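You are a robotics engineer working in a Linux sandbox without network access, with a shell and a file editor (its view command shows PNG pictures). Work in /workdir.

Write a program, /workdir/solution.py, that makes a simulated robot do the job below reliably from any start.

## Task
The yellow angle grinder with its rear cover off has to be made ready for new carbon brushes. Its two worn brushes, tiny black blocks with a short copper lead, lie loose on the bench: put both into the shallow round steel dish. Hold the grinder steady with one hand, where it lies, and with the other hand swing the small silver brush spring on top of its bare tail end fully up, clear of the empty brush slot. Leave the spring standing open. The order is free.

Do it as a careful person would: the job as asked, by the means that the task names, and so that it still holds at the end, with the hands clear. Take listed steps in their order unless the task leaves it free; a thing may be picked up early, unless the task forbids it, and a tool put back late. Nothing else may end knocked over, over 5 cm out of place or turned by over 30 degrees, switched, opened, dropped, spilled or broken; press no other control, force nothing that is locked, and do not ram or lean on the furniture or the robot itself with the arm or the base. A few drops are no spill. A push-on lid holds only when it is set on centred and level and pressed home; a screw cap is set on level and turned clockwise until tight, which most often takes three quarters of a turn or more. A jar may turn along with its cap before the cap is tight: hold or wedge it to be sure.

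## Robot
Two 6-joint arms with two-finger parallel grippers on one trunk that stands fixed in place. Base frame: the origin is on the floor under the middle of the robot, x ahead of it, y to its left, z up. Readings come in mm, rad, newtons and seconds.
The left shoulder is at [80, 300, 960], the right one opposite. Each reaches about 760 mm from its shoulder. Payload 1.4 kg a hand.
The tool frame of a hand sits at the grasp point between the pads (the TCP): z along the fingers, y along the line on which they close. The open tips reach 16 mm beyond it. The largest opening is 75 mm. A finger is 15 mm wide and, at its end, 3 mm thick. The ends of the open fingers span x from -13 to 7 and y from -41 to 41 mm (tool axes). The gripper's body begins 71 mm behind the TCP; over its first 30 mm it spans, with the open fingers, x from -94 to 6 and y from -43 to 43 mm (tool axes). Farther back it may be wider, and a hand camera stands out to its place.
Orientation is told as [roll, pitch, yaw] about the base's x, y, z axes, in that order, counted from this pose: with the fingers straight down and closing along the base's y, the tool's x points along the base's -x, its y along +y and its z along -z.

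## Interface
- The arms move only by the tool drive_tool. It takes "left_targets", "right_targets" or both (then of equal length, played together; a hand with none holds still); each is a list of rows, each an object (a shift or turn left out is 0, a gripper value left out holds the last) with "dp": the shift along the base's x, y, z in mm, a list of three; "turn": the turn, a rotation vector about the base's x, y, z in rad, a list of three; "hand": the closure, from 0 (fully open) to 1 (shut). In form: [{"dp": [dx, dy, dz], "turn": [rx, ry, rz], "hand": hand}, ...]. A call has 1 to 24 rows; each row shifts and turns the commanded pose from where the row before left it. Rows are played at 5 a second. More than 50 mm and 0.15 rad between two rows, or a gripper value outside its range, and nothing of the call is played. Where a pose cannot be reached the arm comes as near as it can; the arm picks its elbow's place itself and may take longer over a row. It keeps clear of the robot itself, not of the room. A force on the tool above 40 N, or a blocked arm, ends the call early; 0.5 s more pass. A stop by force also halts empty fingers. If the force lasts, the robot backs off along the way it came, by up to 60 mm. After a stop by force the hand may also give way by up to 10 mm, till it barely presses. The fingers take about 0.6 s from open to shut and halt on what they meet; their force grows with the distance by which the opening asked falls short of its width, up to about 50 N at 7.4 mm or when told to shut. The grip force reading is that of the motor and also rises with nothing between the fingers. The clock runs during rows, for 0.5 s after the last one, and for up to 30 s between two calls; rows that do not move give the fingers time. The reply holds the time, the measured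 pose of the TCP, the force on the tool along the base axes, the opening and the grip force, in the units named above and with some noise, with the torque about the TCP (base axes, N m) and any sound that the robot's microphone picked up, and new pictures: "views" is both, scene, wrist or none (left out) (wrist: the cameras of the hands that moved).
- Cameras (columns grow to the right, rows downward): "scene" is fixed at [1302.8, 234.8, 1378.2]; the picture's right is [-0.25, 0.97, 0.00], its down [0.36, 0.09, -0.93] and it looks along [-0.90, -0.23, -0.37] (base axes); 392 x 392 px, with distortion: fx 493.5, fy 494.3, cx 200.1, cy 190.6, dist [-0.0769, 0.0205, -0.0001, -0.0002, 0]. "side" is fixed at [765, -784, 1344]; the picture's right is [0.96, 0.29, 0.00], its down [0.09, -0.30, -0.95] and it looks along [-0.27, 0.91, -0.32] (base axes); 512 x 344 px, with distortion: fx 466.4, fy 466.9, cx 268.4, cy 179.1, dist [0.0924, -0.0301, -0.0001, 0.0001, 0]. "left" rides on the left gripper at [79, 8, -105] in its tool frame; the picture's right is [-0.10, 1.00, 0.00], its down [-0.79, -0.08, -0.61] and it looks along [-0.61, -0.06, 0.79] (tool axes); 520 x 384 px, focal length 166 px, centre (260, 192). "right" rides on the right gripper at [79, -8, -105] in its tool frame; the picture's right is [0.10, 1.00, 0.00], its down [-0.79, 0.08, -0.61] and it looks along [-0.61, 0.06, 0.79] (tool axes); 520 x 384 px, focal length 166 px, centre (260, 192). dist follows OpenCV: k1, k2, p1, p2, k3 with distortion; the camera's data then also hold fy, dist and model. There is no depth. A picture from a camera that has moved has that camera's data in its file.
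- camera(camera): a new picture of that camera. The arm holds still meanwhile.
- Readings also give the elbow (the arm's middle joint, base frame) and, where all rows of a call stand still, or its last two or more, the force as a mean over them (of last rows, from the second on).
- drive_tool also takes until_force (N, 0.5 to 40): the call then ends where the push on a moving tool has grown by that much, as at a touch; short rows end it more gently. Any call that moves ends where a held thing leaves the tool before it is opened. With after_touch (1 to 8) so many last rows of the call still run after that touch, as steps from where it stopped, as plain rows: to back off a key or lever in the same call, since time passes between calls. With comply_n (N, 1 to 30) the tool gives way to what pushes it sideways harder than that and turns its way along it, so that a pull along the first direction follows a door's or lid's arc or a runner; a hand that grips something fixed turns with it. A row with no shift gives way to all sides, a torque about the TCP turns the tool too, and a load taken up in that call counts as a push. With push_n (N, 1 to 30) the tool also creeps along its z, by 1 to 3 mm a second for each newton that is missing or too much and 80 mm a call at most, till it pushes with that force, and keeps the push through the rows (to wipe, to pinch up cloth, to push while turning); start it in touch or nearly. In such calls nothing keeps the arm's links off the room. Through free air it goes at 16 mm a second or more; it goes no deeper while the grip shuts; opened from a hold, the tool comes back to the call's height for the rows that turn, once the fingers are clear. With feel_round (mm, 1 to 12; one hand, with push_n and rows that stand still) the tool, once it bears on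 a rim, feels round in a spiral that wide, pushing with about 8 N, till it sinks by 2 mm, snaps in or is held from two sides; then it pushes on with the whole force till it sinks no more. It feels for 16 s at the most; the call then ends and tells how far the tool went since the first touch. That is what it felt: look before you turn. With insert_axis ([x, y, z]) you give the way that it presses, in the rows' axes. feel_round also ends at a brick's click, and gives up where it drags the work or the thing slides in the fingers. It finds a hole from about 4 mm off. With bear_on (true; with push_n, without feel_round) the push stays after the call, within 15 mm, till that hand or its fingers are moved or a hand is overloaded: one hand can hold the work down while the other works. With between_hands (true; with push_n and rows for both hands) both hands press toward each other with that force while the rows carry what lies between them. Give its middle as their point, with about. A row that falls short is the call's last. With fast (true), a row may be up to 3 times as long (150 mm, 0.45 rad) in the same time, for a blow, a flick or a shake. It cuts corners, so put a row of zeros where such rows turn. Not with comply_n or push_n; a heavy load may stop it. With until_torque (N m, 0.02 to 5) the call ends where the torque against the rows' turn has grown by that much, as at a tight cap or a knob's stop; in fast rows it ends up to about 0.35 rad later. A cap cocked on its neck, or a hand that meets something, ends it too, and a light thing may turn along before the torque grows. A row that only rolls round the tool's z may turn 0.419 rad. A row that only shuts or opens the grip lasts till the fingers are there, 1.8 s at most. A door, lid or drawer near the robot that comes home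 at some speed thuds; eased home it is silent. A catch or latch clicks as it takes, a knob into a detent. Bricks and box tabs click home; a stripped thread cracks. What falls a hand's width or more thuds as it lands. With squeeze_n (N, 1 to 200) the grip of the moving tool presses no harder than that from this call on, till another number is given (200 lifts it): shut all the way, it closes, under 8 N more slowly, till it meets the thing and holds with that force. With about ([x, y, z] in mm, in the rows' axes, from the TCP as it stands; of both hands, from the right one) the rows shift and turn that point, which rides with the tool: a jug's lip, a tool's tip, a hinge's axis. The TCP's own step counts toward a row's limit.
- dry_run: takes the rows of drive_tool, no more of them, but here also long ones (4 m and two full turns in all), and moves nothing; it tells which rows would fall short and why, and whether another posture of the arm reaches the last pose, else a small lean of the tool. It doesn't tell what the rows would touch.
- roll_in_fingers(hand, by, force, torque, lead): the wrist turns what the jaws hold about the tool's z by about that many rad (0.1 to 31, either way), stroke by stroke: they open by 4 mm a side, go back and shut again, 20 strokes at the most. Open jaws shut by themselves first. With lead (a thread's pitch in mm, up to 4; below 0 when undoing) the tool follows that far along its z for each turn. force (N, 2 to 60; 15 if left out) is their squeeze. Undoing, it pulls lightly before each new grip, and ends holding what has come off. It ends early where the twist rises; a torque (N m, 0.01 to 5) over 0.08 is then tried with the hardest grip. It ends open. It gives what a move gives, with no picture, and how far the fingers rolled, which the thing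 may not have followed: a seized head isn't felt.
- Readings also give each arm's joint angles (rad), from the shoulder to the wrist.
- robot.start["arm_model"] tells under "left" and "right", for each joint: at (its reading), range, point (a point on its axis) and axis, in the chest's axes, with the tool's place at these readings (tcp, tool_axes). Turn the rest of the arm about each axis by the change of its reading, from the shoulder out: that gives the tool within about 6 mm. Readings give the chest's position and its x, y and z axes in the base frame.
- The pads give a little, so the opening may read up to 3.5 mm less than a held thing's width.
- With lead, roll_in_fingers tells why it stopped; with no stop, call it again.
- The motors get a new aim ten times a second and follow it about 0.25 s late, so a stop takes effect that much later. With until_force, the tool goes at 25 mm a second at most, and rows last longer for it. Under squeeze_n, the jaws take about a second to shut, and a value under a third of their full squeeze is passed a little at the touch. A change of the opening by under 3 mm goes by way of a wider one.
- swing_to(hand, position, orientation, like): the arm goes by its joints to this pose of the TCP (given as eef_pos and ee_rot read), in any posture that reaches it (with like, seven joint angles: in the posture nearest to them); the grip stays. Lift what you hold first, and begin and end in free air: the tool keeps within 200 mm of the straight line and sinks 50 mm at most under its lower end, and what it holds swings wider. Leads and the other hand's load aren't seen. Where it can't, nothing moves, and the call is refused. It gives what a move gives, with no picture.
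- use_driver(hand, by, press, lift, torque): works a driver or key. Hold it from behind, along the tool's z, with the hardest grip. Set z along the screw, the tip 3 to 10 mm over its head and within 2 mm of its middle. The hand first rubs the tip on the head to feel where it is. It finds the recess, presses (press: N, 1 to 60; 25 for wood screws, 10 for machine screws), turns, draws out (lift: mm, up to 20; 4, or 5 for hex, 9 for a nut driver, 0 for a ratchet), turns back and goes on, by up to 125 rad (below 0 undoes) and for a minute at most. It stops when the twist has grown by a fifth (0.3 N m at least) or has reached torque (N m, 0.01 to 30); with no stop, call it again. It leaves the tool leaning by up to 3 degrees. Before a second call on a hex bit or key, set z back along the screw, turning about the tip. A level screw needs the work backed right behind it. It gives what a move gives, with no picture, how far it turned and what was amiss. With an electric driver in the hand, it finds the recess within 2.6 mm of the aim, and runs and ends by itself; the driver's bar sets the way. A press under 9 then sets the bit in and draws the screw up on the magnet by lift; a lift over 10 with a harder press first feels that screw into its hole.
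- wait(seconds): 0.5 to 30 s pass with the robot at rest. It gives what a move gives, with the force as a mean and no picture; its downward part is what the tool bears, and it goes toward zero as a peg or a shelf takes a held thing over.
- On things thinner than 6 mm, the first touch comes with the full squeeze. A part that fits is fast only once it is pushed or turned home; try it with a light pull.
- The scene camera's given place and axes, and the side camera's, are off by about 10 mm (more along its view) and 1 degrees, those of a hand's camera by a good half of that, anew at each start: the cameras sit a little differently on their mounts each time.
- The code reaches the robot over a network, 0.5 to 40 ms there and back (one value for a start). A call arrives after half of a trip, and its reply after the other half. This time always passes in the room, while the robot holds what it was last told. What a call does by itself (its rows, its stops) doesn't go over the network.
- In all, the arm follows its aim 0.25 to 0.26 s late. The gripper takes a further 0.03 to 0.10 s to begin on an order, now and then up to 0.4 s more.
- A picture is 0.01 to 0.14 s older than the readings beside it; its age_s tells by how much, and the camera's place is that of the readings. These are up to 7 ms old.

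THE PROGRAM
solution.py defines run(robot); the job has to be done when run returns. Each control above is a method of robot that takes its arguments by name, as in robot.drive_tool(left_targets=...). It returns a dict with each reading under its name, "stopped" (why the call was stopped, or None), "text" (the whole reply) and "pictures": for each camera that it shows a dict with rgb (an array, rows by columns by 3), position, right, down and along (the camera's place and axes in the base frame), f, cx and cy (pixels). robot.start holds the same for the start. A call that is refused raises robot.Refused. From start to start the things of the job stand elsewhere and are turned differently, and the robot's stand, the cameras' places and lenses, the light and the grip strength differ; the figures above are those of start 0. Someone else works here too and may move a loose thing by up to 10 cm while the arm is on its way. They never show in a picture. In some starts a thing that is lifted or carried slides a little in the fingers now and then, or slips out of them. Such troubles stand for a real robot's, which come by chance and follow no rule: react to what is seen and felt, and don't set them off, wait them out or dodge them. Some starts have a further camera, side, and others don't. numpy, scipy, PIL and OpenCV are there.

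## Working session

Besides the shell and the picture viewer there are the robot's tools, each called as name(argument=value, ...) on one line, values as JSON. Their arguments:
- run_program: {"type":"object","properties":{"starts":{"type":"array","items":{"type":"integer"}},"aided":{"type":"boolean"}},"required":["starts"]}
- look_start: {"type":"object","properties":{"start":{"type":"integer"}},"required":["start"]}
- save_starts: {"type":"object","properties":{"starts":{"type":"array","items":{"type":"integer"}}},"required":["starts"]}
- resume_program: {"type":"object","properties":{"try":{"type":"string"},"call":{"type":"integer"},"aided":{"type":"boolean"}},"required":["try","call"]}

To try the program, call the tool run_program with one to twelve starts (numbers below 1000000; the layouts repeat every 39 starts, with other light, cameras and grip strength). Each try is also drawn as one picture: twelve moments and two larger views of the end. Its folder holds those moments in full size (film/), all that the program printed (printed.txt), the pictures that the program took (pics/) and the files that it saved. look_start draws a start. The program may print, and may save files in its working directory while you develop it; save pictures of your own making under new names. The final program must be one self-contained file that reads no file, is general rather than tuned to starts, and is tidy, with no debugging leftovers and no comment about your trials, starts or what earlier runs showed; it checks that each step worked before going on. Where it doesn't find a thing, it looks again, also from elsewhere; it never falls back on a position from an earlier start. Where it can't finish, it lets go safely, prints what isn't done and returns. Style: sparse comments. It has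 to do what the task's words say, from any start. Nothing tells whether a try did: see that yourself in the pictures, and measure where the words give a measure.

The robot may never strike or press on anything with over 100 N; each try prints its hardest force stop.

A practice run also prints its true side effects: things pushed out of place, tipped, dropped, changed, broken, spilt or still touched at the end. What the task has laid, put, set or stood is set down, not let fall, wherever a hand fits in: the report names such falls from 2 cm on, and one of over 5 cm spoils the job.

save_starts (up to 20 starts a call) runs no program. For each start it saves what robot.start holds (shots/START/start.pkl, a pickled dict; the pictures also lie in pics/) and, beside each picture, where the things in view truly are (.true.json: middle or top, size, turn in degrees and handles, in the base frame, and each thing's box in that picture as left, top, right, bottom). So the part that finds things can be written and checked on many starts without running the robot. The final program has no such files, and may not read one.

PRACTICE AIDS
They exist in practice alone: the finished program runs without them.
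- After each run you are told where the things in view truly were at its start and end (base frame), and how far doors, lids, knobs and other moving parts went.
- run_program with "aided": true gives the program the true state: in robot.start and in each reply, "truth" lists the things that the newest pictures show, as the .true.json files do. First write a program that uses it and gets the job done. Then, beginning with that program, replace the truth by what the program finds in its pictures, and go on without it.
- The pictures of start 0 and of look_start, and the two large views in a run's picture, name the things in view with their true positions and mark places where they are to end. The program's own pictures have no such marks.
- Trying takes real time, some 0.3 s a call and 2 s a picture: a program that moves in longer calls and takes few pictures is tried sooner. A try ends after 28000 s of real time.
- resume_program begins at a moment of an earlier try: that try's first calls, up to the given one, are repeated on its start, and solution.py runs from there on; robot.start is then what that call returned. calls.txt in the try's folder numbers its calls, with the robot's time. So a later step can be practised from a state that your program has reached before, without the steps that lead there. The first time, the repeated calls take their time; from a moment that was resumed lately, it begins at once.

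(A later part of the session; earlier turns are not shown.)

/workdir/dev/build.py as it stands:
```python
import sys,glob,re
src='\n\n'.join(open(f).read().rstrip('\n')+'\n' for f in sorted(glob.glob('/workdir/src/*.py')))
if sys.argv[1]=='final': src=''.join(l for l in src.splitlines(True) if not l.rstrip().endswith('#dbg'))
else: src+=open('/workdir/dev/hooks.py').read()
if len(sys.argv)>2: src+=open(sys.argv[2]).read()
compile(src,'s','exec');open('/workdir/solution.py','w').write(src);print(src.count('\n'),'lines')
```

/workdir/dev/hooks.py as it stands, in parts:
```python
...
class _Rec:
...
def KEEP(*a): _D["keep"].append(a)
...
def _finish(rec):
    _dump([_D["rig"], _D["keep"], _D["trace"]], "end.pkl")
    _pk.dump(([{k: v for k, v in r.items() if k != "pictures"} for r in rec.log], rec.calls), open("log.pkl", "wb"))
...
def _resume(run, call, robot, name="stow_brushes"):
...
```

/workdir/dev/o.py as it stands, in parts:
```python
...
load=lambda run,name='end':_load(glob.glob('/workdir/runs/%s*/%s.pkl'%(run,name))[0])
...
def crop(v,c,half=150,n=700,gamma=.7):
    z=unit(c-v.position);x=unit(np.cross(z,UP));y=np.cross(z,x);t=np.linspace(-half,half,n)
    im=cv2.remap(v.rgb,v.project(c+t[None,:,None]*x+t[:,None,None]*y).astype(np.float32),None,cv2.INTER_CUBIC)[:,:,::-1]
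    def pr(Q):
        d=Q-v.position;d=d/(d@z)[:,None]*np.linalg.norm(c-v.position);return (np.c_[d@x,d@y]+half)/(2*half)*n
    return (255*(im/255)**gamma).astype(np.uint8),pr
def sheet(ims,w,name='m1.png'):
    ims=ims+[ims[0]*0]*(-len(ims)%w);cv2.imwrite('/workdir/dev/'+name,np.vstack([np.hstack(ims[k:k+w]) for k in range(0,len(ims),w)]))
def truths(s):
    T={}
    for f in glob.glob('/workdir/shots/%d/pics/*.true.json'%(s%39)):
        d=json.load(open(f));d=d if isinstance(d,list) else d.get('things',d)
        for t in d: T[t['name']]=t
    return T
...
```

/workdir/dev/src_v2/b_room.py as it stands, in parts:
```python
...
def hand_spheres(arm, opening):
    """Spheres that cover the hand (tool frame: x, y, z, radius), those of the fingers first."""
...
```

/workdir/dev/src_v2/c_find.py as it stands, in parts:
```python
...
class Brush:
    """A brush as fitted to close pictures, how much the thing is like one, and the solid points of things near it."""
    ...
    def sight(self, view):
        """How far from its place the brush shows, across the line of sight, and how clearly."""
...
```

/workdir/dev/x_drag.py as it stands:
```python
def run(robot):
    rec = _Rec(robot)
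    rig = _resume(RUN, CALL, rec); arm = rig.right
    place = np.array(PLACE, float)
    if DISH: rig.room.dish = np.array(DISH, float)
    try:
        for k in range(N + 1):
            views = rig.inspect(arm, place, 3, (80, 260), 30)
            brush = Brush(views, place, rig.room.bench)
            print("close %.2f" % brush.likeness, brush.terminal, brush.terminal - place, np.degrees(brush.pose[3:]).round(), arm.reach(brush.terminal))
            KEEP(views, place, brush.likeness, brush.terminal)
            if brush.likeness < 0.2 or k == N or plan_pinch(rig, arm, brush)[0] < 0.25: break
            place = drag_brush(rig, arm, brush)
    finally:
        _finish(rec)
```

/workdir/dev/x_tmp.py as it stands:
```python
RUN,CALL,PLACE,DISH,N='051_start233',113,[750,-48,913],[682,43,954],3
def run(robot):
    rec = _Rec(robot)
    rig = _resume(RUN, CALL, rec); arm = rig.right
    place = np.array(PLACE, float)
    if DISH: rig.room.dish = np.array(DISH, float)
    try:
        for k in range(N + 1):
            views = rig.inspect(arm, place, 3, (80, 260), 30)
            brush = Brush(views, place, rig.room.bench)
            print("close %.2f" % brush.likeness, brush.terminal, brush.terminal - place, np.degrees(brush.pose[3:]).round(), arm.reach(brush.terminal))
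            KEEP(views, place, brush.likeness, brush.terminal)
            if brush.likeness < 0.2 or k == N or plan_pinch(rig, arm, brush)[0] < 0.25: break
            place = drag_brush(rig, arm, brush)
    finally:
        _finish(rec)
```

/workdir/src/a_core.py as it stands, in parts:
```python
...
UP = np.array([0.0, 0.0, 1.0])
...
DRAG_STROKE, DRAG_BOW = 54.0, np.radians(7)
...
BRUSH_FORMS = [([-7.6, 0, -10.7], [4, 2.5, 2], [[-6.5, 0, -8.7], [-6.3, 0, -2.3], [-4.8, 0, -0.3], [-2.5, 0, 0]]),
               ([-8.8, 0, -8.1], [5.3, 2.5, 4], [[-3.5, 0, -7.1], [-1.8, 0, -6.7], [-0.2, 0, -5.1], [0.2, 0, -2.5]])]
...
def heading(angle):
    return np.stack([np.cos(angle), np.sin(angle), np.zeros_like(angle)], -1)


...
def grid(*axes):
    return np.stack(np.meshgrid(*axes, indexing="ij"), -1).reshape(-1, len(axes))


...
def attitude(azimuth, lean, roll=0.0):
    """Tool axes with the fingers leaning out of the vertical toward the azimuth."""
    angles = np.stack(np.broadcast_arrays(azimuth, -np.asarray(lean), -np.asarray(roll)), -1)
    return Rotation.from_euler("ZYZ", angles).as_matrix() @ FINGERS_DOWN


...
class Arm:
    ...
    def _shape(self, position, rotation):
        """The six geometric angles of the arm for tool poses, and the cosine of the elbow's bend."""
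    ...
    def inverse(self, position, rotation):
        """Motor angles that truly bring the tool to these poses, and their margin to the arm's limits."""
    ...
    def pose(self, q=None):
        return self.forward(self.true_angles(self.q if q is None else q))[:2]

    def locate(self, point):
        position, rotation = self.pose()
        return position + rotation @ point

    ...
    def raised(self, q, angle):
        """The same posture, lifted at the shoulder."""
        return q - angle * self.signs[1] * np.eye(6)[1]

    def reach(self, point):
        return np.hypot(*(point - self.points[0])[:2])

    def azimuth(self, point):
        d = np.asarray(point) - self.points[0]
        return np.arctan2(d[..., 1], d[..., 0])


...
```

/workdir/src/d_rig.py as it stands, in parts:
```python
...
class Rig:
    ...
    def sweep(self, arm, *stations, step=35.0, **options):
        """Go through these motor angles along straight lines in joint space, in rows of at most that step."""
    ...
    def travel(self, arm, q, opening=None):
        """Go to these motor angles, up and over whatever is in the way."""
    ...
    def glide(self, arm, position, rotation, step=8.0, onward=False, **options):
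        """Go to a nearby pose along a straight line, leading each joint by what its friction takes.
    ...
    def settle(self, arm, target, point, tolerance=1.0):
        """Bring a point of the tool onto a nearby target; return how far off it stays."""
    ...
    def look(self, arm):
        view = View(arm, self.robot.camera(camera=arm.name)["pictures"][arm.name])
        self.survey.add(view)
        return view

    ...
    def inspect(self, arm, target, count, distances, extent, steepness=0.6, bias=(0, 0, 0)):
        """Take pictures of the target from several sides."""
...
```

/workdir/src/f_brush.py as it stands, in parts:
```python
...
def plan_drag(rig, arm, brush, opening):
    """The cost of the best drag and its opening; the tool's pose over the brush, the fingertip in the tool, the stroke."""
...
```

```bash
cd /workdir && cat src/g_spring.py dev/hooks.py dev/o.py; (echo "RUN,CALL,PLACE,DISH,N='051_start233',113,[750,-48,913],[682,43,954],3"; cat dev/x_drag.py) > dev/x_tmp.py; python dev/build.py dev dev/x_tmp.py
```

```text
# ---------------------------------------------------------------- the spring

def plan_hold(rig, arm, grinder):
    """A pose of the open hand astride the gear head, with its camera toward the tail."""
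    along, about = grid(np.arange(0, 0.75, 0.05), np.arange(-0.6, 0.61, 0.03)).T
    tilt = Rotation.from_euler("YX", np.c_[about, -along]).as_matrix()
    rotation = grinder_axes(grinder[3]) @ tilt @ attitude(np.pi / 2, 0)
    position = np.broadcast_to(on_grinder(grinder, [HEAD_GRIP])[0], (len(along), 3))
    margin = np.minimum(arm.inverse(position, rotation)[1], arm.inverse(position - 45 * rotation[..., 2], rotation)[1])
    gaps = np.minimum(*rig.clearances(arm, position, rotation, MAX_OPENING))[:, FINGER_SPHERES:].min(1)
    cost = np.abs(about) + 0.3 * np.abs(along - 0.4) - 2 * np.minimum(margin, 0.1)
    cost[(margin < 0.02) | (gaps < 8)] = np.inf
    if np.isinf(cost.min()):
        raise Failure("the gear head is out of reach")
    return position[0], rotation[cost.argmin()]


def sight_grinder(rig, arm):
    """The grinder's pose as this arm sees its body; it is sought anew if it is not where it was."""
    room = rig.room
    for distances, extent in (((110, 260), 55), ((200, 380), 120)):
        views = rig.inspect(arm, on_grinder(room.grinder, [[-5, 80, 0]])[0], 3, distances, extent, steepness=0.9)
        if len(views) < 2:
            continue
        pose, fit = climb(lambda poses: body_score(views, poses, 2.5), room.grinder, [4, 4, 1, 0.04])
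        print("body", pose - room.grinder, "%.2f" % fit)  #dbg
        if fit > 0.35 and np.linalg.norm(pose - room.grinder) < 12:
            return pose
        pose, fit = find_grinder(views, Area(room.grinder - 280, room.grinder + 280, 5), room.bench)
        print("body anew", pose - room.grinder, "%.2f" % fit)  #dbg
        if fit > 0.35:
            room.grinder = pose
            return pose
    raise Failure("the grinder is not to be seen")


def hold_grinder(rig, arm):
    """Grip the gear head where it lies."""
    for attempt in range(4):
        rig.drive(arm, [], opening=MAX_OPENING, rest=3)
        grinder = sight_grinder(rig, arm)
        position, rotation = plan_hold(rig, arm, grinder)
        above = position - 50 * rotation[:, 2]
        if not rig.travel(arm, arm.inverse(above, rotation)[0]):
            continue
        rig.settle(arm, above, np.zeros(3), 1.5)
        view = rig.look(arm)
        pose, fit = climb(lambda poses: body_score([view], poses, 4), grinder, [5, 5, 0, 0])
        print("above %.2f" % fit, pose - grinder, end=" ")  #dbg
        if fit < 0.15 - 0.04 * attempt or np.linalg.norm(pose - grinder) > 7 + attempt:
            continue
        if rig.glide(arm, position, rotation) and rig.settle(arm, position, np.zeros(3), 2) < 8:
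            rig.drive(arm, [], opening=0, rest=7, squeeze_n=20)
            print("hold", arm.pose()[0] - position, arm.force, arm.opening, rig.reply[arm.name + "_finger_force"])  #dbg
            if holds_grinder(arm):
                return
        let_go(rig, arm)
    raise Failure("the gear head cannot be gripped")


def holds_grinder(arm):
    return 40 < arm.opening < MAX_OPENING - 4


def let_go(rig, arm):
    rig.drive(arm, [], opening=MAX_OPENING, rest=5)
    position, rotation = arm.pose()
    rig.glide(arm, position - 50 * rotation[:, 2], rotation)


def plan_push(rig, arm, grinder):
    """Tool axes that lay one fingertip's edge flat across the spring's way, and the middle of that edge."""
    bearing, lean, side = grid(np.arange(0.2, 0.7, 0.05), np.arange(0.1, 1.2, 0.05), [-1, 1]).T
    rotation = grinder_axes(grinder[3]) @ attitude(bearing, lean, side * np.pi / 2) @ turn([0, 0.09, 0])
    edge = np.outer(side, [0, -PUSH_OPENING / 2, 0]) + [0, 0, 14.8]
    cost = lean + 1.5 * bearing
    for point in on_grinder(grinder, [[-12, -10, 15], [12, -9, 0]]):
        position = point - np.einsum("nij,nj->ni", rotation, edge)
        q, margin = arm.inverse(position, rotation)
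        gaps = np.minimum(*rig.clearances(arm, position, rotation, PUSH_OPENING))[:, FINGER_SPHERES:].min(1)
        cost[(margin < 0.04) | (q[:, 2] < 0.7) | (gaps < 6)] = np.inf
    if np.isinf(cost.min()):
        raise Failure("the spring is out of reach")
    print("push %.2f %.2f" % (bearing[cost.argmin()], lean[cost.argmin()]), side[cost.argmin()], gaps[cost.argmin()].round(), end=" ")  #dbg
    return rotation[cost.argmin()], edge[cost.argmin()]


def push_spring(rig, arm, angle, height, beyond):
    """Sweep a fingertip over the brush holder at this height, against the spring's tab."""
    room = rig.room
    rotation, edge = plan_push(rig, arm, room.grinder)

    def at(*point):
        return on_grinder(room.grinder, [point])[0]

    def approach(*point, **options):
        rig.glide(arm, at(*point) - rotation @ edge, rotation, **options)

    if not rig.travel(arm, arm.inverse(at(-10, -24, 22) - rotation @ edge, rotation)[0], opening=PUSH_OPENING):
        return False
    view = rig.look(arm)
    pose, fit = climb(lambda poses: tail_score([view], poses, TAIL_PATCHES), room.grinder, [2, 2, 0, 0], 7, 200)
    print("sight", pose - room.grinder, "%.2f" % fit, end=" ")  #dbg
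    if fit < 0.55:
        return False
    room.grinder = pose

    level = height + FINGERTIP_THICKNESS * abs(rotation[2, 1])
    start, end = SPRING_LENGTH * np.cos(SPRING_SHUT + angle) - 4.5, PUSH_END + beyond
    approach(start, -10, 14)
    approach(start, -10, level + 1, step=4)
    rig.settle(arm, at(start, -10, level), edge)
    print("level %.1f" % level, end=" ")  #dbg
    farthest, stalled, riding = -np.inf, 0, 0
    for _ in range(60):
        x, y, z = (arm.locate(edge) - room.grinder[:3]) @ grinder_axes(room.grinder[3])
        TRACE('%.1f,%.1f,%.1f' % (x, y, z))  #dbg
        riding = riding + 1 if z > level + 1.2 else 0
        if x > end or max(stalled, riding) > 6:
            break
        ahead = 0 if abs(z - level) > 1.2 else min(2, end + 1 - x)
        farthest, stalled = (x, 0) if x > farthest + 0.4 else (farthest, stalled + (ahead > 0))
        if not rig.nudge(arm, at(x + ahead, np.interp(x, [0, 6], [-9.7, -8.5]), level) - arm.locate(edge), edge):
            break
    print("end %.1f,%.1f,%.1f after" % (x, y, z), _)  #dbg
    approach(x - 1, y, 30)
    return True


def watch_spring(rig, arm):
    """Place the grinder by close looks at its tail; return the spring's angle, or 0 if that is unclear."""
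    room = rig.room
    for doubt in (4, 6, 9):
        views = rig.inspect(arm, on_grinder(room.grinder, [[-4, -8, 0]])[0], 3, (60, 200), 25, bias=(0, -0.4, 0.3))
        if len(views) > 1:
            pose, fit = fit_tail(views, room.grinder, doubt)
            print("watch", pose - room.grinder, "%.2f" % fit, "%.0f %.2f" % tuple(np.array(spring_angle(views, pose)) * [57.3, 1]))  #dbg
            KEEP(views, pose, fit)  #dbg
            if fit > 0.7:
                room.grinder = pose
                angle, clarity = spring_angle(views, pose)
                return angle if clarity > 0.2 else 0
        room.grinder = sight_grinder(rig, arm)
    raise Failure("the brush holder is not to be seen")


def swing_spring(rig, arm, holder):
    """Push from high up first, since a finger too low would catch on the holder."""
    angle, height, beyond = 0, 0.8, 0.0
    for _ in range(8):
        if not holds_grinder(holder):
            return
        pushed = push_spring(rig, arm, angle if angle > 0.3 else 0, height, beyond)
        before, angle = angle, watch_spring(rig, arm)
        if pushed and angle > SPRING_OPEN:
            return
        if pushed and angle - before < 0.3:
            height = max(height - 1.2, -3)
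        elif pushed:
            height, beyond = height - 0.6, beyond + 1


def open_spring(rig):
    head = on_grinder(rig.room.grinder, [HEAD_GRIP])[0]
    arm = rig.take_arm(lambda a: a.reach(rig.room.grinder[:3]) - a.reach(head))
    holder = rig.other(arm)
    watch_spring(rig, arm)
    for _ in range(2):
        rig.park(arm)
        hold_grinder(rig, holder)
        MARK("held")  #dbg
        try:
            swing_spring(rig, arm, holder)
        finally:
            let_go(rig, holder)
        rig.park(holder)
        if watch_spring(rig, arm) > SPRING_OPEN:
            return
    raise Failure("it does not follow the finger")


# ---- development hooks
import pickle as _pk, copy as _copy
np.set_printoptions(precision=1, suppress=True, linewidth=200)
class _Rec:
    def __init__(s, robot):
        s.r = robot; s.start = robot.start; s.Refused = robot.Refused; s.log = [robot.start]; s.calls = [None]
    def __getattr__(s, n):
        f = getattr(s.r, n)
        def g(**kw):
            r = f(**kw); s.log.append(r); s.calls.append((n, kw))
            if r["stopped"] or "out of reach" in r["text"]: print("[call %d: %s]" % (len(s.log) - 1, r["stopped"] or "reach"), end=" ")
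            return r
        return g
_D = {"keep": [], "trace": []}
def _plain(o):
    if isinstance(o, (Arm, View, Area, Survey, Room, Rig)):
        if id(o) not in _D["memo"]:
            d = _D["memo"][id(o)] = {"__class__": type(o).__name__}
            d.update({k: _plain(v) for k, v in o.__dict__.items() if k not in ("robot", "sift", "yellow", "contrast", "foreign", "light", "reply")})
        return _D["memo"][id(o)]
    if type(o) in (list, tuple): return type(o)(_plain(x) for x in o)
    return o
def _dump(o, name):
    _D["memo"] = {}
    _pk.dump(_plain(o), open(name, "wb"))
def KEEP(*a): _D["keep"].append(a)
def TRACE(t): _D["trace"].append("%d:%s" % (len(_D["rig"].robot.log) - 1, t))
def MARK(name, rig=None):
    if rig: _D["rig"] = rig; return
    print("<%s call %d>" % (name, len(_D["rig"].robot.log) - 1))
    if name != "withdraw" and name != "open_spring": _dump(_D["rig"], name + ".pkl")
def _finish(rec):
    _dump([_D["rig"], _D["keep"], _D["trace"]], "end.pkl")
    _pk.dump(([{k: v for k, v in r.items() if k != "pictures"} for r in rec.log], rec.calls), open("log.pkl", "wb"))
_run = run
def run(robot):
    import contextlib, io, re
    rec = _Rec(robot); out = io.StringIO()
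    try:
        with contextlib.redirect_stdout(out): _run(rec)
    finally:
        t = out.getvalue(); open("dbg.txt", "w").write(t)
        print("drags %d leads %d pinches %d shut %s releases %d hold %s pushes %s watch %s" % (t.count("drag 0 cost"), t.count("lead 0") + t.count("lead 1"), t.count("pinch cost"), " ".join(re.findall(r"shut (\S+)", t)), t.count("down ["),
              " ".join(re.findall(r"hold \[.*?\] \[.*?\] (\S+)", t)), " ".join(re.findall(r"after (\d+)", t)), " ".join(re.findall(r"watch \[.*?\] \S+ (\S+)", t))), *[m[:70] for m in re.findall(r"\[call.*|Not done.*|body anew.*", t)], sep="\n")
        _finish(rec)
def _load(name, robot=None):
    memo = {}
    def back(o):
        if isinstance(o, dict) and "__class__" in o:
            if id(o) not in memo:
                x = memo[id(o)] = object.__new__(globals()[o["__class__"]])
                x.__dict__.update({k: back(v) for k, v in o.items() if k != "__class__"})
                if isinstance(x, Arm): x.way = np.zeros(6); x.gripping = getattr(x, "gripping", False)
                if isinstance(x, View): x.light = np.log(x.rgb.astype(np.float32).mean(2) + 10)
                if isinstance(x, Survey): x.sift = Survey(x.arms).sift
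                if isinstance(x, Rig): x.robot = robot; _D["rig"] = x
            return memo[id(o)]
        if type(o) in (list, tuple): return type(o)(back(x) for x in o)
        return o
    return back(_pk.load(open(name, "rb")))
def _resume(run, call, robot, name="stow_brushes"):
    rig = _load("/workdir/runs/%s/%s.pkl" % (run, name), robot)
    log, calls = _pk.load(open("/workdir/runs/%s/log.pkl" % run, "rb"))
    for arm in rig.arms:
        arm.read(log[0]); P, R = arm.forward(arm.q)[:2]
        for r, (n, kw) in zip(log[1:call + 1], calls[1:]):
            if n != "drive_tool": continue
            arm.read(r)
            for row in kw.get(arm.name + "_targets", []): P, R = P + row["dp"], turn(row.get("turn", [0, 0, 0])) @ R
            if arm.name + "_targets" in kw and (r["stopped"] or "out of reach" in r["text"]): P, R = arm.forward(arm.q)[:2]
        aim = arm.q.copy()
        for _ in range(8):
            p, r, pts, ax = arm.forward(aim)
            J = np.vstack([np.cross(ax, p - pts).T, ax.T * 300]); aim = aim + np.linalg.solve(J.T @ J + np.eye(6), J.T @ np.r_[P - p, 300 * turn_vector(R @ r.T)])
        arm.aim = arm.home if np.abs(aim - arm.home).max() < 1e-3 else aim
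    return rig
import sys,glob,pickle,time,json
src='\n\n'.join(open(f).read() for f in sorted(glob.glob('/workdir/src/*.py')))+open('/workdir/dev/hooks.py').read()
exec(compile(src,'sol','exec'))
load=lambda run,name='end':_load(glob.glob('/workdir/runs/%s*/%s.pkl'%(run,name))[0])
def logs(run): return pickle.load(open(glob.glob('/workdir/runs/%s*/log.pkl'%run)[0],'rb'))
def crop(v,c,half=150,n=700,gamma=.7):
    z=unit(c-v.position);x=unit(np.cross(z,UP));y=np.cross(z,x);t=np.linspace(-half,half,n)
    im=cv2.remap(v.rgb,v.project(c+t[None,:,None]*x+t[:,None,None]*y).astype(np.float32),None,cv2.INTER_CUBIC)[:,:,::-1]
    def pr(Q):
        d=Q-v.position;d=d/(d@z)[:,None]*np.linalg.norm(c-v.position);return (np.c_[d@x,d@y]+half)/(2*half)*n
    return (255*(im/255)**gamma).astype(np.uint8),pr
def sheet(ims,w,name='m1.png'):
    ims=ims+[ims[0]*0]*(-len(ims)%w);cv2.imwrite('/workdir/dev/'+name,np.vstack([np.hstack(ims[k:k+w]) for k in range(0,len(ims),w)]))
def truths(s):
    T={}
    for f in glob.glob('/workdir/shots/%d/pics/*.true.json'%(s%39)):
        d=json.load(open(f));d=d if isinstance(d,list) else d.get('things',d)
        for t in d: T[t['name']]=t
    return T
resume=_resume
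1724 lines
```

resume_program(try="051_start233", call=113)

```text
start 233: the program ran to its end; ended at 298 s after 29 calls; force stops 0; side effects: none; picture: runs/058_start233/film.png
truly, at the start (base frame, mm): worn carbon brush middle [736.0, -42.0, 927.0], turned 112.0 degrees; steel parts dish middle [675.0, 55.0, 941.0], turned 180.0 degrees; used carbon brush middle [650.0, -126.0, 927.0], turned -90.0 degrees; angle grinder middle [531.0, 132.0, 959.0], turned 0.0 degrees; guard clamp lever middle [509.0, 271.0, 955.0], turned to -0.0 degrees (shut 0.0, open 70.0); solder spool middle [509.0, 392.0, 938.0], turned -90.0 degrees; rear cover middle [530.0, -291.0, 950.0], turned 1.0 degrees; worn grinding disc middle [530.0, 248.0, 938.0], turned -90.0 degrees; disc guard middle [540.0, 219.0, 940.0], turned to -0.0 degrees (shut -40.0, open 40.0); cover screw middle [519.0, -458.0, 923.0], turned -140.0 degrees; spindle lock button middle [520.0, 207.0, 1002.0], slid to -0.0 (shut 0.0, open 4.0); cross-head screwdriver middle [519.0, -113.0, 928.0], turned -66.0 degrees; tape lock slider middle [599.0, 384.0, 937.0], slid to 0.0 (shut 0.0, open 6.0); grinder switch middle [565.0, 121.0, 963.0], slid to -0.0 (shut 0.0, open 12.0); grinder cord middle [629.0, -381.0, 929.0]; tape measure middle [635.0, 381.0, 937.0], turned -87.0 degrees
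truly, at the end (base frame, mm): worn carbon brush middle [694.0, -51.0, 923.0], turned 113.0 degrees; steel parts dish middle [675.0, 56.0, 941.0], turned -178.0 degrees; used carbon brush middle [687.0, 54.0, 941.0], turned 35.0 degrees; angle grinder middle [531.0, 132.0, 959.0], turned 0.0 degrees; grinder plug middle [740.0, -159.0, 933.0], turned -70.0 degrees; pin spanner middle [819.0, 7.0, 924.0], turned -84.0 degrees; spindle lock button middle [520.0, 207.0, 1002.0], slid to -0.0 (shut 0.0, open 4.0); guard clamp lever middle [509.0, 271.0, 955.0], turned to -0.0 degrees (shut 0.0, open 70.0); worn grinding disc middle [530.0, 248.0, 938.0], turned -90.0 degrees; solder spool middle [509.0, 392.0, 938.0], turned -90.0 degrees; combination pliers handle middle [753.0, -266.0, 929.0], turned to 0.0 degrees (shut 0.0, open 32.0); disc guard middle [540.0, 219.0, 940.0], turned to -0.0 degrees (shut -40.0, open 40.0); new grinding disc middle [925.0, -40.0, 921.0], turned -50.0 degrees; cross-head screwdriver middle [519.0, -113.0, 928.0], turned -66.0 degrees; combination pliers middle [768.0, -293.0, 929.0], turned 178.0 degrees; tape lock slider middle [599.0, 384.0, 937.0], slid to 0.0 (shut 0.0, open 6.0)
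truly, parts that move: guard clamp lever turns from 0 (shut) to 70 (open) degrees: -0 at the start, -0 to -0 on the way, -0 at the end; disc guard turns from -40 (shut) to 40 (open) degrees: -0 at the start, -0 to -0 on the way, -0 at the end; spindle lock button slides from 0 (shut) to 4 (open) mm: -0 at the start, -0 to -0 on the way, -0 at the end; tape lock slider slides from 0 (shut) to 6 (open) mm: 0 at the start, 0 to 0 on the way, 0 at the end; grinder switch slides from 0 (shut) to 12 (open) mm: -0 at the start, -0 to -0 on the way, -0 at the end; upper brush spring turns from 0 (shut) to 80 (open) degrees: 0 at the start, 0 to 0 on the way, 0 at the end; brush box flap turns from 0 (shut) to 130 (open) degrees: -0 at the start, -0 to -0 on the way, -0 at the end; combination pliers handle turns from 0 (shut) to 32 (open) degrees: 0 at the start, 0 to 0 on the way, 0 at the end
[0.54 bulk 0.00 copper 0.31 block 0.99] close 0.54 [747.9 -47.4 917.3] [-2.1  0.6  4.3] [115.   0.  90.] 732.8659391789091
pinch cost 0.86 lean 1.06 tilt -0.57 open 12 bend 0.50 gap 5.3 [-2.   1.5 13.6] others 0
drag 0 cost 0.24 reach 725 [-0.31, 1.05, 1.59, 15.74] bend 0.71 gap 20.8
drag 60 cost 0.37 reach 725 [-0.29, 1.14, 1.65, 15.76] bend 0.70 gap 25.2
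over [-0.9  0.7  4. ] drag [-58.  -12.8  -7. ] [7.6 1.6 0.4] [ 0.5  0.4  0.5  2.9 -0.6 -0.3]
[0.50 bulk 0.01 copper 0.55 block 0.99] close 0.50 [696.1 -59.6 916.6] [-24.8 -11.4  -0.7] [116.   0.  90.] 680.0750514826661
pinch cost 0.25 lean 0.89 tilt -0.17 open 15 bend 0.48 gap 7.6 [-4.2  2.4 11.2] others 219
```

```bash
cd /workdir && cat runs/057*/printed.txt | cut -c1-250; cat dev/t110.py; cd dev; python -c "
from o import *
T=truths(14)
for k,v in T.items():
    if 'brush' in k or 'dish' in k: print(k,v)
" | cut -c1-250
```

```text
[0.59 bulk 0.01 copper 0.17 block 0.99] close 0.59 [789.3 -54.  930.1] [0.3 3.  2.1] [13.  0.  0.] 769.4412835990411
pinch cost 0.52 lean 1.19 tilt -0.93 open 12 bend 0.48 gap 5.5 [ 2.4 -1.3 -0.1] others 2
drag 0 cost 1.61 reach 763 [0.27, 1.19, -1.57, 6.65] bend 0.49 gap 15.2
drag 60 cost 1.23 reach 763 [0.26, 1.34, -1.57, 8.03] bend 0.62 gap 21.3
over [ 0.7 -0.3  5.1] drag [-52.4 -24.6 -17.7] [7.5 3.6 0.7] [-0.4 -0.5  1.4  1.4 -0.1  0.5]
[0.55 bulk 0.00 copper 0.23 block 0.98] close 0.55 [789.6 -54.1 930. ] [22.8 15.  -0.2] [13.  0.  0.] 769.7220532268099
pinch cost 0.52 lean 1.19 tilt -0.93 open 12 bend 0.48 gap 5.2 [ 2.7 -1.9  0.2] others 0
drag 0 cost 1.61 reach 763 [0.28, 1.18, -1.56, 5.13] bend 0.48 gap 16.1
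drag 60 cost 1.25 reach 763 [0.26, 1.34, -1.57, 7.58] bend 0.62 gap 20.8
over [ 0.6 -0.6  2.7] drag [-52.9 -24.2 -17. ] [7.4 4.3 0.7] [-0.4 -0.3  1.   1.9 -0.3  0.4]
[0.63 bulk 0.04 copper 0.25 block 1.00] close 0.63 [790.5 -54.  930.1] [23.4 14.9  0.1] [14.  0.  0.] 770.5895084490189
from o import *
run=sys.argv[1]
rig,keep,_=load(run);arm=rig.right;room=rig.room
log,calls=logs(run);print(room.dish,room.bench)
ims=[]
for c in range(1,len(log)):
    if 'right_joint angles' not in log[c]: continue
    arm.read(log[c])
    if not int(sys.argv[2])<=c<=int(sys.argv[3]) or calls[c][0]!='drive_tool': continue
    P,R=arm.pose();h=hand_spheres(arm,arm.opening);C=P+h[:,:3]@R.T
    print(c,len(calls[c][1]['right_targets']),P,'%.1f'%arm.opening,*['%s %.1f #%d'%(n,g.min(),g.argmin()) for n,g in (('dish',room.from_dish(C)-h[:,3]),('clutter',room.from_clutter(C)-h[:,3]),('bench',C[:,2]-h[:,3]-room.bench),('tipz',(C[:,2]-h[:,3]-room.bench)[:4]),('bodyz',(C[:,2]-h[:,3]-room.bench)[46:]))])
    if str(c) in sys.argv[4:]:
        A=Area((560,-260),(860,140),0.5)
        im=np.dstack([blend(rig.survey.views[:18],lambda v:v.rgb[...,k].astype(np.float32),A,room.bench+10,0.001) for k in (2,1,0)])
        im=np.ascontiguousarray((255*(im/255).clip(0,1)**.7).astype(np.uint8))
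        cv2.circle(im,tuple(((room.dish[:2]-A.corner)/A.step)[::-1].astype(int)),148,(0,0,255),1)
        for cc,r in zip(C,h[:,3]):
            if cc[2]-r-room.bench<50:
                p=tuple(((cc[:2]-A.corner)/A.step)[::-1].astype(int));cv2.circle(im,p,int(r/A.step),(0,255,0),1);cv2.putText(im,'%d'%(cc[2]-r-room.bench),p,0,.45,(255,255,255),1)
        ims.append(im)
if ims: sheet(ims,2)
worn carbon brush {'name': 'worn carbon brush', 'centre': [787.0, -50.0, 927.0], 'size': [14.0, 6.0, 15.0], 'yaw': 13.0, 'tilt': 0, 'foot_top_z': [920.0, 935.0]}
steel parts dish {'name': 'steel parts dish', 'centre': [720.0, 68.0, 941.0], 'size': [150.0, 146.0, 42.0], 'yaw': 4.0, 'tilt': 0, 'foot_top_z': [920.0, 962.0], 'box': [100, 363, 113, 371]}
used carbon brush {'name': 'used carbon brush', 'centre': [700.0, -76.0, 927.0], 'size': [14.0, 6.0, 16.0], 'yaw': -90.0, 'tilt': 90, 'foot_top_z': [920.0, 934.0]}
```

```bash
cd /workdir/dev; cat t109.py; cat > t111.py <<'E'
from o import *
rig,keep,_=load('057');arm=rig.right;room=rig.room
print(np.round(arm.limits,2).tolist(),arm.lengths,arm.wrist_in_tool,arm.points[0],arm.points[1],room.bench)
views,place,_,_=keep[0]
b=Brush(views,place,room.bench);print(b.floor,b.grips,b.form is BRUSH_FORMS[1])
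for op in (0,30,60,75):
    c,op,P,R,tip,st=plan_drag(rig,arm,b,op)
    q,m=arm.inverse(P,R);print(op,q.round(2).tolist(),'%.3f'%m,arm._shape(P,R))
E
python t111.py
```

```text
from o import *
for run,ks in (('045_start170',(1,2,3)),('051_start233',(2,3,6)),('034_start138',(2,3,4,5))):
    rig,keep,_=load(run)
    keep=[k for k in keep if len(k)==4 and k[2]>.22]
    for i in ks:
        k=keep[i];b=Brush(k[0],k[1],rig.room.bench);print(run,b.pose);plan_pinch(rig,rig.right,b)
        t=time.time()
        for w in (0,60): plan_drag(rig,rig.right,b,w)
        print(time.time()-t)
[[-2.58, 3.02], [-1.54, 2.06], [0.03, 3.05], [-1.54, 1.54], [0.03, 3.11], [-2.06, 2.06]] [np.float64(263.99066271366496), np.float64(252.2791509419675), np.float64(73.9936362939723)] [ -44.     0.  -166.3] [  60.2 -299.9  919.2] [  80.2 -299.8  960.1] 917.2719939529939
[0.59 bulk 0.01 copper 0.17 block 0.99] 917.4530990911948 [[789.1 -54.  930.2]
 [781.7 -55.8 919.5]] False
drag 0 cost 1.56 reach 763 [0.27, 1.18, -1.57, 6.08] bend 0.48 gap 16.1
0 [0.33, 1.3, 0.48, 0.15, 1.33, -1.65] 0.001 (array([ 0.3,  1.3,  0.2,  0.4,  0.3, -1.7]), np.float64(0.9747439370942822))
drag 30 cost 1.00 reach 763 [0.24, 1.31, -1.59, 8.95] bend 0.64 gap 16.2
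30 [0.34, 1.25, 0.64, -0.09, 1.36, -1.62] 0.094 (array([ 0.3,  1.3,  0.4,  0.2,  0.2, -1.7]), np.float64(0.928121364172248))
drag 60 cost 1.22 reach 763 [0.26, 1.34, -1.57, 8.0] bend 0.61 gap 20.7
60 [0.34, 1.25, 0.61, -0.09, 1.34, -1.6] 0.074 (array([ 0.3,  1.3,  0.4,  0.2,  0.2, -1.6]), np.float64(0.9379678754422118))
drag 75 cost 1.40 reach 763 [0.26, 1.34, -1.57, 7.19] bend 0.58 gap 22.5
75 [0.34, 1.25, 0.58, -0.07, 1.33, -1.6] 0.054 (array([ 0.3,  1.3,  0.3,  0.2,  0.3, -1.6]), np.float64(0.9479736301564022))
```

```bash
cd /workdir; cat > dev/x_drag2.py <<'E'
def run(robot):
    rec = _Rec(robot)
    rig = _resume(RUN, CALL, rec); arm = rig.right
    place = np.array(PLACE, float)
    try:
        views = rig.inspect(arm, place, 3, (80, 260), 30)
        brush = Brush(views, place, rig.room.bench)
        print("close %.2f" % brush.likeness, brush.terminal, np.degrees(brush.pose[3:]).round(), arm.reach(brush.terminal))
        cost, opening, position, rotation, tip, stroke = plan_drag(rig, arm, brush, 30)
        rig.travel(arm, arm.raised(arm.inverse(position, rotation)[0], 0.04), opening=opening)
        rig.glide(arm, position + 5 * UP, rotation, step=3)
        rig.settle(arm, position + rotation @ tip + 3 * UP, tip, 2.5)
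        V = []
        def snap(t):
            v = rig.look(arm); V.append(v); p = arm.locate(tip)
            print(t, "tip reach %.1f height %.1f side %.1f" % (arm.reach(p), p[2] - brush.floor, (arm.azimuth(p) - arm.azimuth(brush.terminal)) * 770), brush.sight(v), np.degrees(arm.aim - arm.q), arm.force)
        snap("over")
        bow = DRAG_BOW * arm.signs[3] * np.eye(6)[3]
        q0 = arm.aim.copy()
        for k in (0.5, 1, 1.4):
            rig.sweep(arm, q0 + k * bow, step=4, rest=2); snap("bow")
        for share in (0.15, 0.3, 0.6):
            rig.sweep(arm, arm.inverse(position + share * stroke, rotation)[0] + 1.4 * bow, step=3, rest=2); snap("stroke")
        rig.sweep(arm, arm.raised(arm.q, 0.06), step=10); snap("up")
        KEEP(V, brush.terminal)
    finally:
        _finish(rec)
E
(echo "RUN,CALL,PLACE='055_start248',87,[789,-57,928]"; cat dev/x_drag2.py) > dev/x_tmp.py; python dev/build.py dev dev/x_tmp.py
```

```text
1736 lines
```

resume_program(try="055_start248", call=87)

```text
start 248: the program ran to its end; ended at 244 s after 33 calls; force stops 0; side effects: none; picture: runs/059_start248/film.png
truly, at the start (base frame, mm): worn carbon brush middle [787.0, -50.0, 927.0], turned 13.0 degrees; steel parts dish middle [720.0, 68.0, 941.0], turned 4.0 degrees; used carbon brush middle [700.0, -76.0, 927.0], turned -90.0 degrees; angle grinder middle [581.0, 182.0, 959.0], turned 0.0 degrees; guard clamp lever middle [559.0, 321.0, 955.0], turned to -0.0 degrees (shut 0.0, open 70.0); worn grinding disc middle [580.0, 298.0, 938.0], turned -90.0 degrees; disc guard middle [590.0, 269.0, 940.0], turned to -0.0 degrees (shut -40.0, open 40.0); cover screw middle [569.0, -408.0, 923.0], turned -140.0 degrees; rear cover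 middle [580.0, -241.0, 950.0], turned 1.0 degrees; spindle lock button middle [570.0, 257.0, 1002.0], slid to -0.0 (shut 0.0, open 4.0); solder spool middle [559.0, 442.0, 938.0], turned -90.0 degrees; grinder switch middle [615.0, 171.0, 963.0], slid to -0.0 (shut 0.0, open 12.0); cross-head screwdriver middle [569.0, -63.0, 928.0], turned -66.0 degrees; grinder cord middle [679.0, -331.0, 929.0]; tape lock slider middle [649.0, 434.0, 937.0], slid to 0.0 (shut 0.0, open 6.0); tape hook middle [653.0, 448.0, 937.0], slid to -0.0 (shut 0.0, open 48.0)
truly, at the end (base frame, mm): worn carbon brush middle [789.0, -50.0, 927.0], turned 15.0 degrees; steel parts dish middle [720.0, 67.0, 941.0], turned 2.0 degrees; used carbon brush middle [723.0, 48.0, 937.0], turned 159.0 degrees; angle grinder middle [581.0, 182.0, 959.0], turned 0.0 degrees; grinder plug middle [790.0, -109.0, 933.0], turned -70.0 degrees; combination pliers handle middle [803.0, -216.0, 929.0], turned to 0.0 degrees (shut 0.0, open 32.0); cross-head screwdriver middle [569.0, -62.0, 928.0], turned -67.0 degrees; pin spanner middle [869.0, 57.0, 924.0], turned -84.0 degrees; spindle lock button middle [570.0, 257.0, 1002.0], slid to -0.0 (shut 0.0, open 4.0); combination pliers middle [818.0, -243.0, 929.0], turned 178.0 degrees; guard clamp lever middle [559.0, 321.0, 955.0], turned to -0.0 degrees (shut 0.0, open 70.0); worn grinding disc middle [580.0, 298.0, 938.0], turned -90.0 degrees; disc guard middle [590.0, 269.0, 940.0], turned to -0.0 degrees (shut -40.0, open 40.0); rear cover middle [580.0, -240.0, 950.0], turned 2.0 degrees; new grinding disc middle [975.0, 10.0, 921.0], turned -50.0 degrees; solder spool middle [559.0, 442.0, 938.0], turned -90.0 degrees
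truly, parts that move: guard clamp lever turns from 0 (shut) to 70 (open) degrees: -0 at the start, -0 to -0 on the way, -0 at the end; disc guard turns from -40 (shut) to 40 (open) degrees: -0 at the start, -0 to -0 on the way, -0 at the end; spindle lock button slides from 0 (shut) to 4 (open) mm: -0 at the start, -0 to -0 on the way, -0 at the end; grinder switch slides from 0 (shut) to 12 (open) mm: -0 at the start, -0 to -0 on the way, -0 at the end; tape lock slider slides from 0 (shut) to 6 (open) mm: 0 at the start, 0 to 0 on the way, 0 at the end; tape hook slides from 0 (shut) to 48 (open) mm: -0 at the start, -0 to -0 on the way, -0 at the end; upper brush spring turns from 0 (shut) to 80 (open) degrees: 0 at the start, 0 to 0 on the way, 0 at the end; brush box flap turns from 0 (shut) to 130 (open) degrees: -0 at the start, -0 to -0 on the way, -0 at the end
[0.59 bulk 0.01 copper 0.16 block 0.99] close 0.59 [789.2 -53.9 930.2] [13.  0.  0.] 769.4273184760654
drag 30 cost 1.01 reach 763 [0.24, 1.31, -1.58, 9.22] bend 0.63 gap 16.3
over tip reach 771.5 height 19.5 side 3.5 (array([ 0.1, -0.9, -1.7]), np.float64(0.7314811442579542)) [ 0.2  0.6  0.4 -0.5 -0.2 -0.3] [-7.4 -1.8  1.3]
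bow tip reach 769.8 height 13.6 side 3.7 (array([-0.5, -0.5, -1.5]), np.float64(0.2281248397060803)) [ 0.2  0.4  0.8  1.4 -0.1 -0.1] [0.8 0.9 1.2]
bow tip reach 765.9 height 7.0 side 3.8 (array([ 4.7, -3.8, -4.3]), np.float64(0.5103779365973813)) [ 0.2  0.4  1.6  1.6 -0.1  0.1] [5.3 1.2 3. ]
bow tip reach 763.4 height 3.9 side 4.2 (array([ 2.2, -1.4, -1.2]), np.float64(1.1927445963291186)) [0.2 0.7 1.5 3.  0.  0.4] [6.7 2.6 2. ]
stroke tip reach 757.0 height 3.5 side 3.6 (array([ 2. , -1.3, -0.9]), np.float64(1.429466637942408)) [ 0.  -0.4  2.7  2.   0.1  0.7] [8.1 3.  1.7]
stroke tip reach 747.6 height -1.0 side 2.4 (array([ 1.8, -1.4, -1.2]), np.float64(1.5191342387880598)) [-0.2  0.1  0.7  3.4  0.1  0.7] [8.6 3.5 1. ]
stroke tip reach 733.0 height -0.7 side -1.0 (array([ 2. , -1.5, -1.1]), np.float64(1.5130434381110327)) [-0.3 -0.1  1.1  3.3  0.2  0.5] [7.3 3.2 0.2]
up tip reach 732.2 height 22.0 side -1.4 (array([ 1.8, -0.6,  0.9]), np.float64(1.5485213871513095)) [ 0.  -1.2 -0.3 -0.7  0.1 -0.1] [ 0.9  0.9 -2.8]
```

```bash
cd /workdir/dev; cat > t112.py <<'E'
from o import *
rig,keep,_=load(sys.argv[1]);V,c=keep[-1]
sheet([crop(v,c-[8,0,5],32,380)[0] for v in V],4)
E
python t112.py 059
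```

```text
(no output)
```

View /workdir/dev/m1.png

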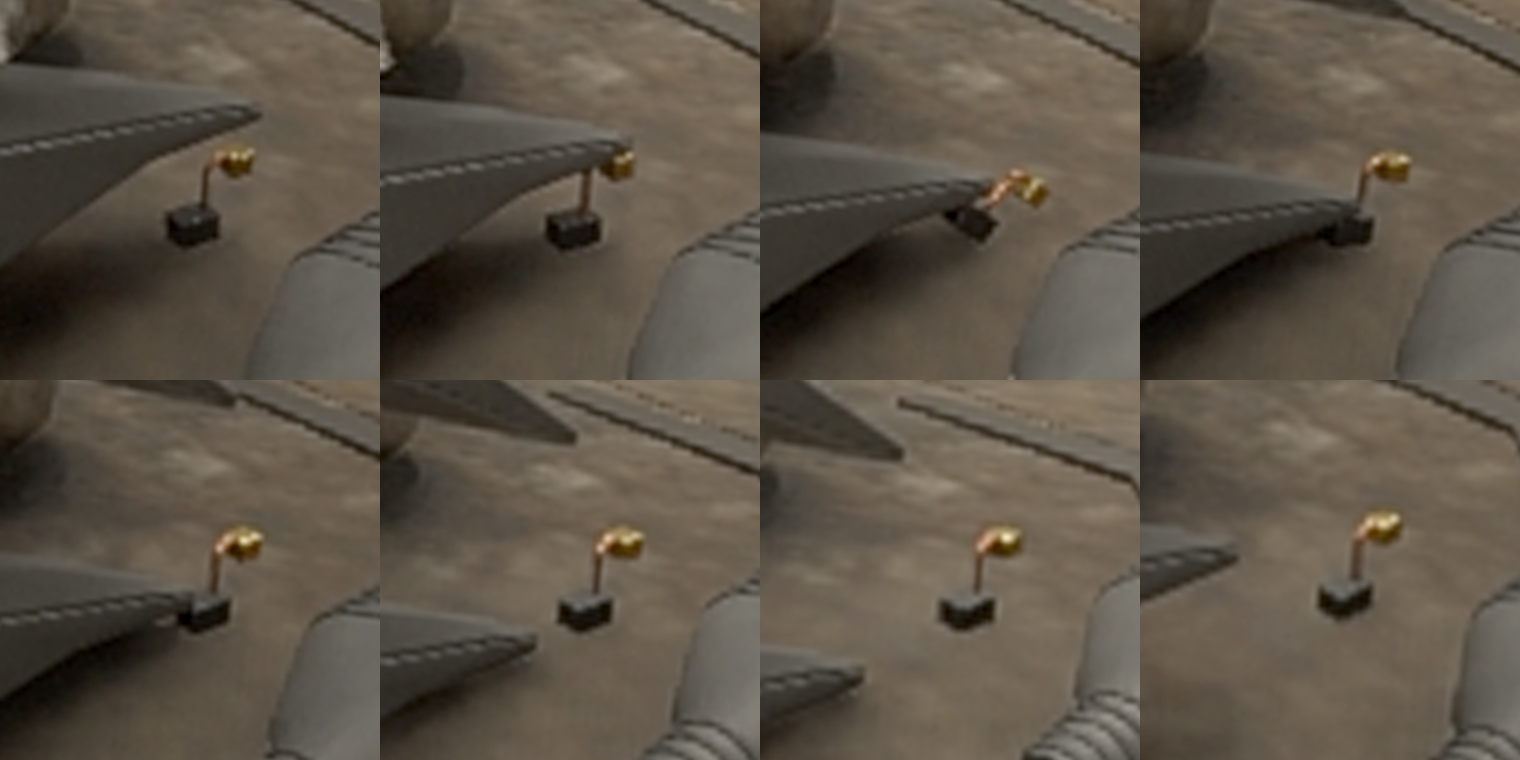

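```bash
cd /workdir/dev; cat > t113.py <<'E'
from o import *
rig,keep,_=load('057');arm=rig.right;room=rig.room
views,place,_,_=keep[0]
b=Brush(views,place,room.bench)
az=arm.azimuth(b.terminal);out=heading(az)
G=grid(np.arange(-.6,.61,.05),np.arange(.6,1.5,.02),np.arange(-2.2,2.2,.04))
R=attitude(az+G[:,0],G[:,1],G[:,2]);tilt=np.abs(R[:,2,1])
h=hand_spheres(arm,14)
for H in (9,):
  best=np.zeros(len(G));bq=np.zeros((len(G),6))
  for r in np.arange(720,790,1.):
    T=np.r_[arm.points[0][:2],room.bench+H]+r*out
    P=T-R@np.array([0.5,0,15.5])
    q,m=arm.inverse(P,R)
    gap=(P[:,2:]+R[:,2]@h[:,:3].T-h[:,3])-room.bench
    ok=(m>0)&(gap[:,46:].min(1)>3)&(gap[:,:46].min(1)>-.5)
    best[ok]=r;bq[ok]=q[ok]
  for t in np.arange(0,1,.1):
    for s in (-1,1):
      k=np.nonzero((tilt>=t)&(tilt<t+.1)&(np.sign(G[:,2])==s))[0];k=k[best[k].argmax()]
      print('H',H,'tilt %.2f reach %.0f'%(tilt[k],best[k]),G[k].round(2).tolist(),bq[k].round(2).tolist())
E
python t113.py; grep -A3 "pinch cost" ../runs/045_start170/dbg.txt | cut -c1-260 | head -30
```

```text
[0.59 bulk 0.01 copper 0.17 block 0.99] H 9 tilt 0.09 reach 0 [-0.6, 0.6, -0.16] [0.0, 0.0, 0.0, 0.0, 0.0, 0.0]
H 9 tilt 0.00 reach 0 [-0.6, 0.6, 0.0] [0.0, 0.0, 0.0, 0.0, 0.0, 0.0]
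H 9 tilt 0.20 reach 0 [-0.6, 0.6, -0.36] [0.0, 0.0, 0.0, 0.0, 0.0, 0.0]
H 9 tilt 0.11 reach 0 [-0.6, 0.6, 0.2] [0.0, 0.0, 0.0, 0.0, 0.0, 0.0]
H 9 tilt 0.30 reach 0 [-0.6, 0.6, -0.56] [0.0, 0.0, 0.0, 0.0, 0.0, 0.0]
H 9 tilt 0.22 reach 0 [-0.6, 0.6, 0.4] [0.0, 0.0, 0.0, 0.0, 0.0, 0.0]
H 9 tilt 0.39 reach 0 [-0.6, 0.6, -0.76] [0.0, 0.0, 0.0, 0.0, 0.0, 0.0]
H 9 tilt 0.32 reach 0 [-0.6, 0.6, 0.6] [0.0, 0.0, 0.0, 0.0, 0.0, 0.0]
H 9 tilt 0.46 reach 0 [-0.6, 0.6, -2.2] [0.0, 0.0, 0.0, 0.0, 0.0, 0.0]
H 9 tilt 0.41 reach 0 [-0.6, 0.6, 0.8] [0.0, 0.0, 0.0, 0.0, 0.0, 0.0]
H 9 tilt 0.58 reach 728 [0.15, 1.06, -0.72] [0.35, 1.21, 0.48, 0.36, 1.47, -0.76]
H 9 tilt 0.51 reach 0 [-0.6, 0.6, 1.12] [0.0, 0.0, 0.0, 0.0, 0.0, 0.0]
H 9 tilt 0.69 reach 739 [0.05, 0.92, -2.08] [0.39, 1.23, 0.51, 0.45, 1.59, -2.05]
H 9 tilt 0.69 reach 734 [0.05, 0.92, 2.08] [0.25, 1.23, 0.5, 0.46, 1.48, 2.03]
H 9 tilt 0.79 reach 752 [0.15, 1.0, -1.92] [0.36, 1.27, 0.49, 0.36, 1.49, -1.96]
H 9 tilt 0.79 reach 752 [-0.2, 1.0, 1.92] [0.32, 1.26, 0.5, 0.36, 1.74, 2.05]
H 9 tilt 0.90 reach 764 [0.2, 1.12, -1.64] [0.35, 1.3, 0.49, 0.21, 1.42, -1.69]
H 9 tilt 0.90 reach 764 [-0.25, 1.12, 1.64] [0.33, 1.3, 0.49, 0.22, 1.81, 1.78]
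H 9 tilt 0.92 reach 770 [0.2, 1.18, -1.56] [0.35, 1.32, 0.49, 0.13, 1.42, -1.6]
H 9 tilt 0.92 reach 770 [-0.3, 1.18, 1.56] [0.35, 1.32, 0.49, 0.14, 1.87, 1.71]
pinch cost 0.02 lean 0.72 tilt -0.62 open 14 bend 0.82 gap 15.8 [-2.7  0.2 -2.3] others 1
sight [0.3 0.8 0.6] 1.18 [ 0.2 -0.5 -0.3] 1.19 [0.5 0.2 1. ] [-0.3 -0.   0.3] shut 6.1 lifted 6.1
release cost 2.16 lean 1.17 tilt -0.91 bend 0.70 gap 4.4 [-12.1  10.5  44.2]
dish [0. 0. 2.] 0.81 down [ 0.2  1.1 -0.5] 6.1
--
pinch cost 0.41 lean 1.26 tilt -0.88 open 16 bend 0.47 gap 6.7 [2.8 0.4 0.2] others 7
sight [-0.1 -0.1 -0.6] 1.16 [0. 0. 0.] 1.10 [ 2.1 -2.  -0.6] [-1.  -2.3 -0.2] shut 0.3 lifted 15.9

lead 1.00 [790. -57. 917.] False right 3 dish [2. 0. 0.] 0.49 [0.57 bulk 0.01 copper 0.15 block 0.99] close 0.57 [ 5.3  3.8 11.6] w [5. 0. 0.]
pinch cost 0.51 lean 1.30 tilt -0.91 open 13 bend 0.47 gap 2.9 [3.7 1.7 1.1] others 1
sight [ 0.  -0.  -0.1] 1.12 [-0.1  0.2  1.3] 1.10 [ 3.8  0.1 -0.6] [-1.6 -1.3 -1.3] shut 0.1 lifted 13.0

lead 1.00 [795. -54. 917.] False right 3 dish [2. 2. 2.] 0.58 [0.51 bulk 0.02 copper 0.09 block 0.93] close 0.51 [8.5 0.7 2.6] w [307.   0. -90.]
pinch cost 1.84 lean 1.27 tilt -0.88 open 12 bend 0.48 gap 3.0 [ 9.6  0.2 13.8] others 0
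sight [-0.   0.1  0.4] 1.17 [-1.2  0.9  1.1] 0.71 [ 0.8 -0.9 -1. ] [ 0.4  1.1 -0.5] shut 0.0 lifted 12.0

lead 1.00 [804. -53. 917.] False right 3 dish [2. 2. 2.] 0.60 [0.54 bulk 0.05 copper 0.13 block 0.96] close 0.54 [4.3 0.9 2.9] w [314.   0. -90.]
pinch cost 2.06 lean 1.29 tilt -0.88 open 12 bend 0.48 gap 2.0 [ 6.3  1.1 17.2] others 8
sight [0.  0.1 0.3] 1.03 [ 2.8 -1.6  2. ] 0.77 [ 1.  -0.3  0.3] [ 0.6 -1.1 -0.1] shut 0.0 lifted 11.9

lead 1.00 [808. -52. 917.] False right 3 dish [2. 2. 2.] 0.58 [0.54 bulk 0.02 copper 0.17 block 0.98] close 0.54 [2.  0.9 2.4] w [311.   0. -90.]
pinch cost 2.17 lean 1.30 tilt -0.89 open 12 bend 0.50 gap 0.3 [ 8.5 -0.  18.4] others 1
sight [ 0.4 -0.2  0.2] 1.28 [-3.9  2.6 -1.2] 0.66 [-0.3 -1.1 -0.3] [ 0.7  0.9 -0.2] shut 0.2 lifted 12.3

lead 1.00 [810. -51. 917.] False right 3 dish [10. 12. -4.] 0.32 [0.56 bulk 0.04 copper 0.15 block 0.97] close 0.56 [2.3 1.  2. ] w [71.  0. 90.]
pinch cost 2.60 lean 1.25 tilt -0.95 open 18 bend 0.47 gap 0.3 [ 5.5  3.4 19.8] others 5
sight [-0.5  0.7  0.9] 1.26 [-3.6  2.5  1.9] 1.06 [ 0.7 -1.2  0.3] [ 0.6  0.2 -1.2] shut 0.1 lifted 17.9

lead 1.00 [812. -50. 917.] False right 3 dish  0.23 [0.52 bulk 0.03 copper 0.16 block 0.96] close 0.52 [ 0.  -0.3  2.4] w [322.   0. -90.]
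pinch cost 2.23 lean 1.31 tilt -0.89 open 18 bend 0.48 gap 1.4 [10.4  2.3 19. ] others 4
```

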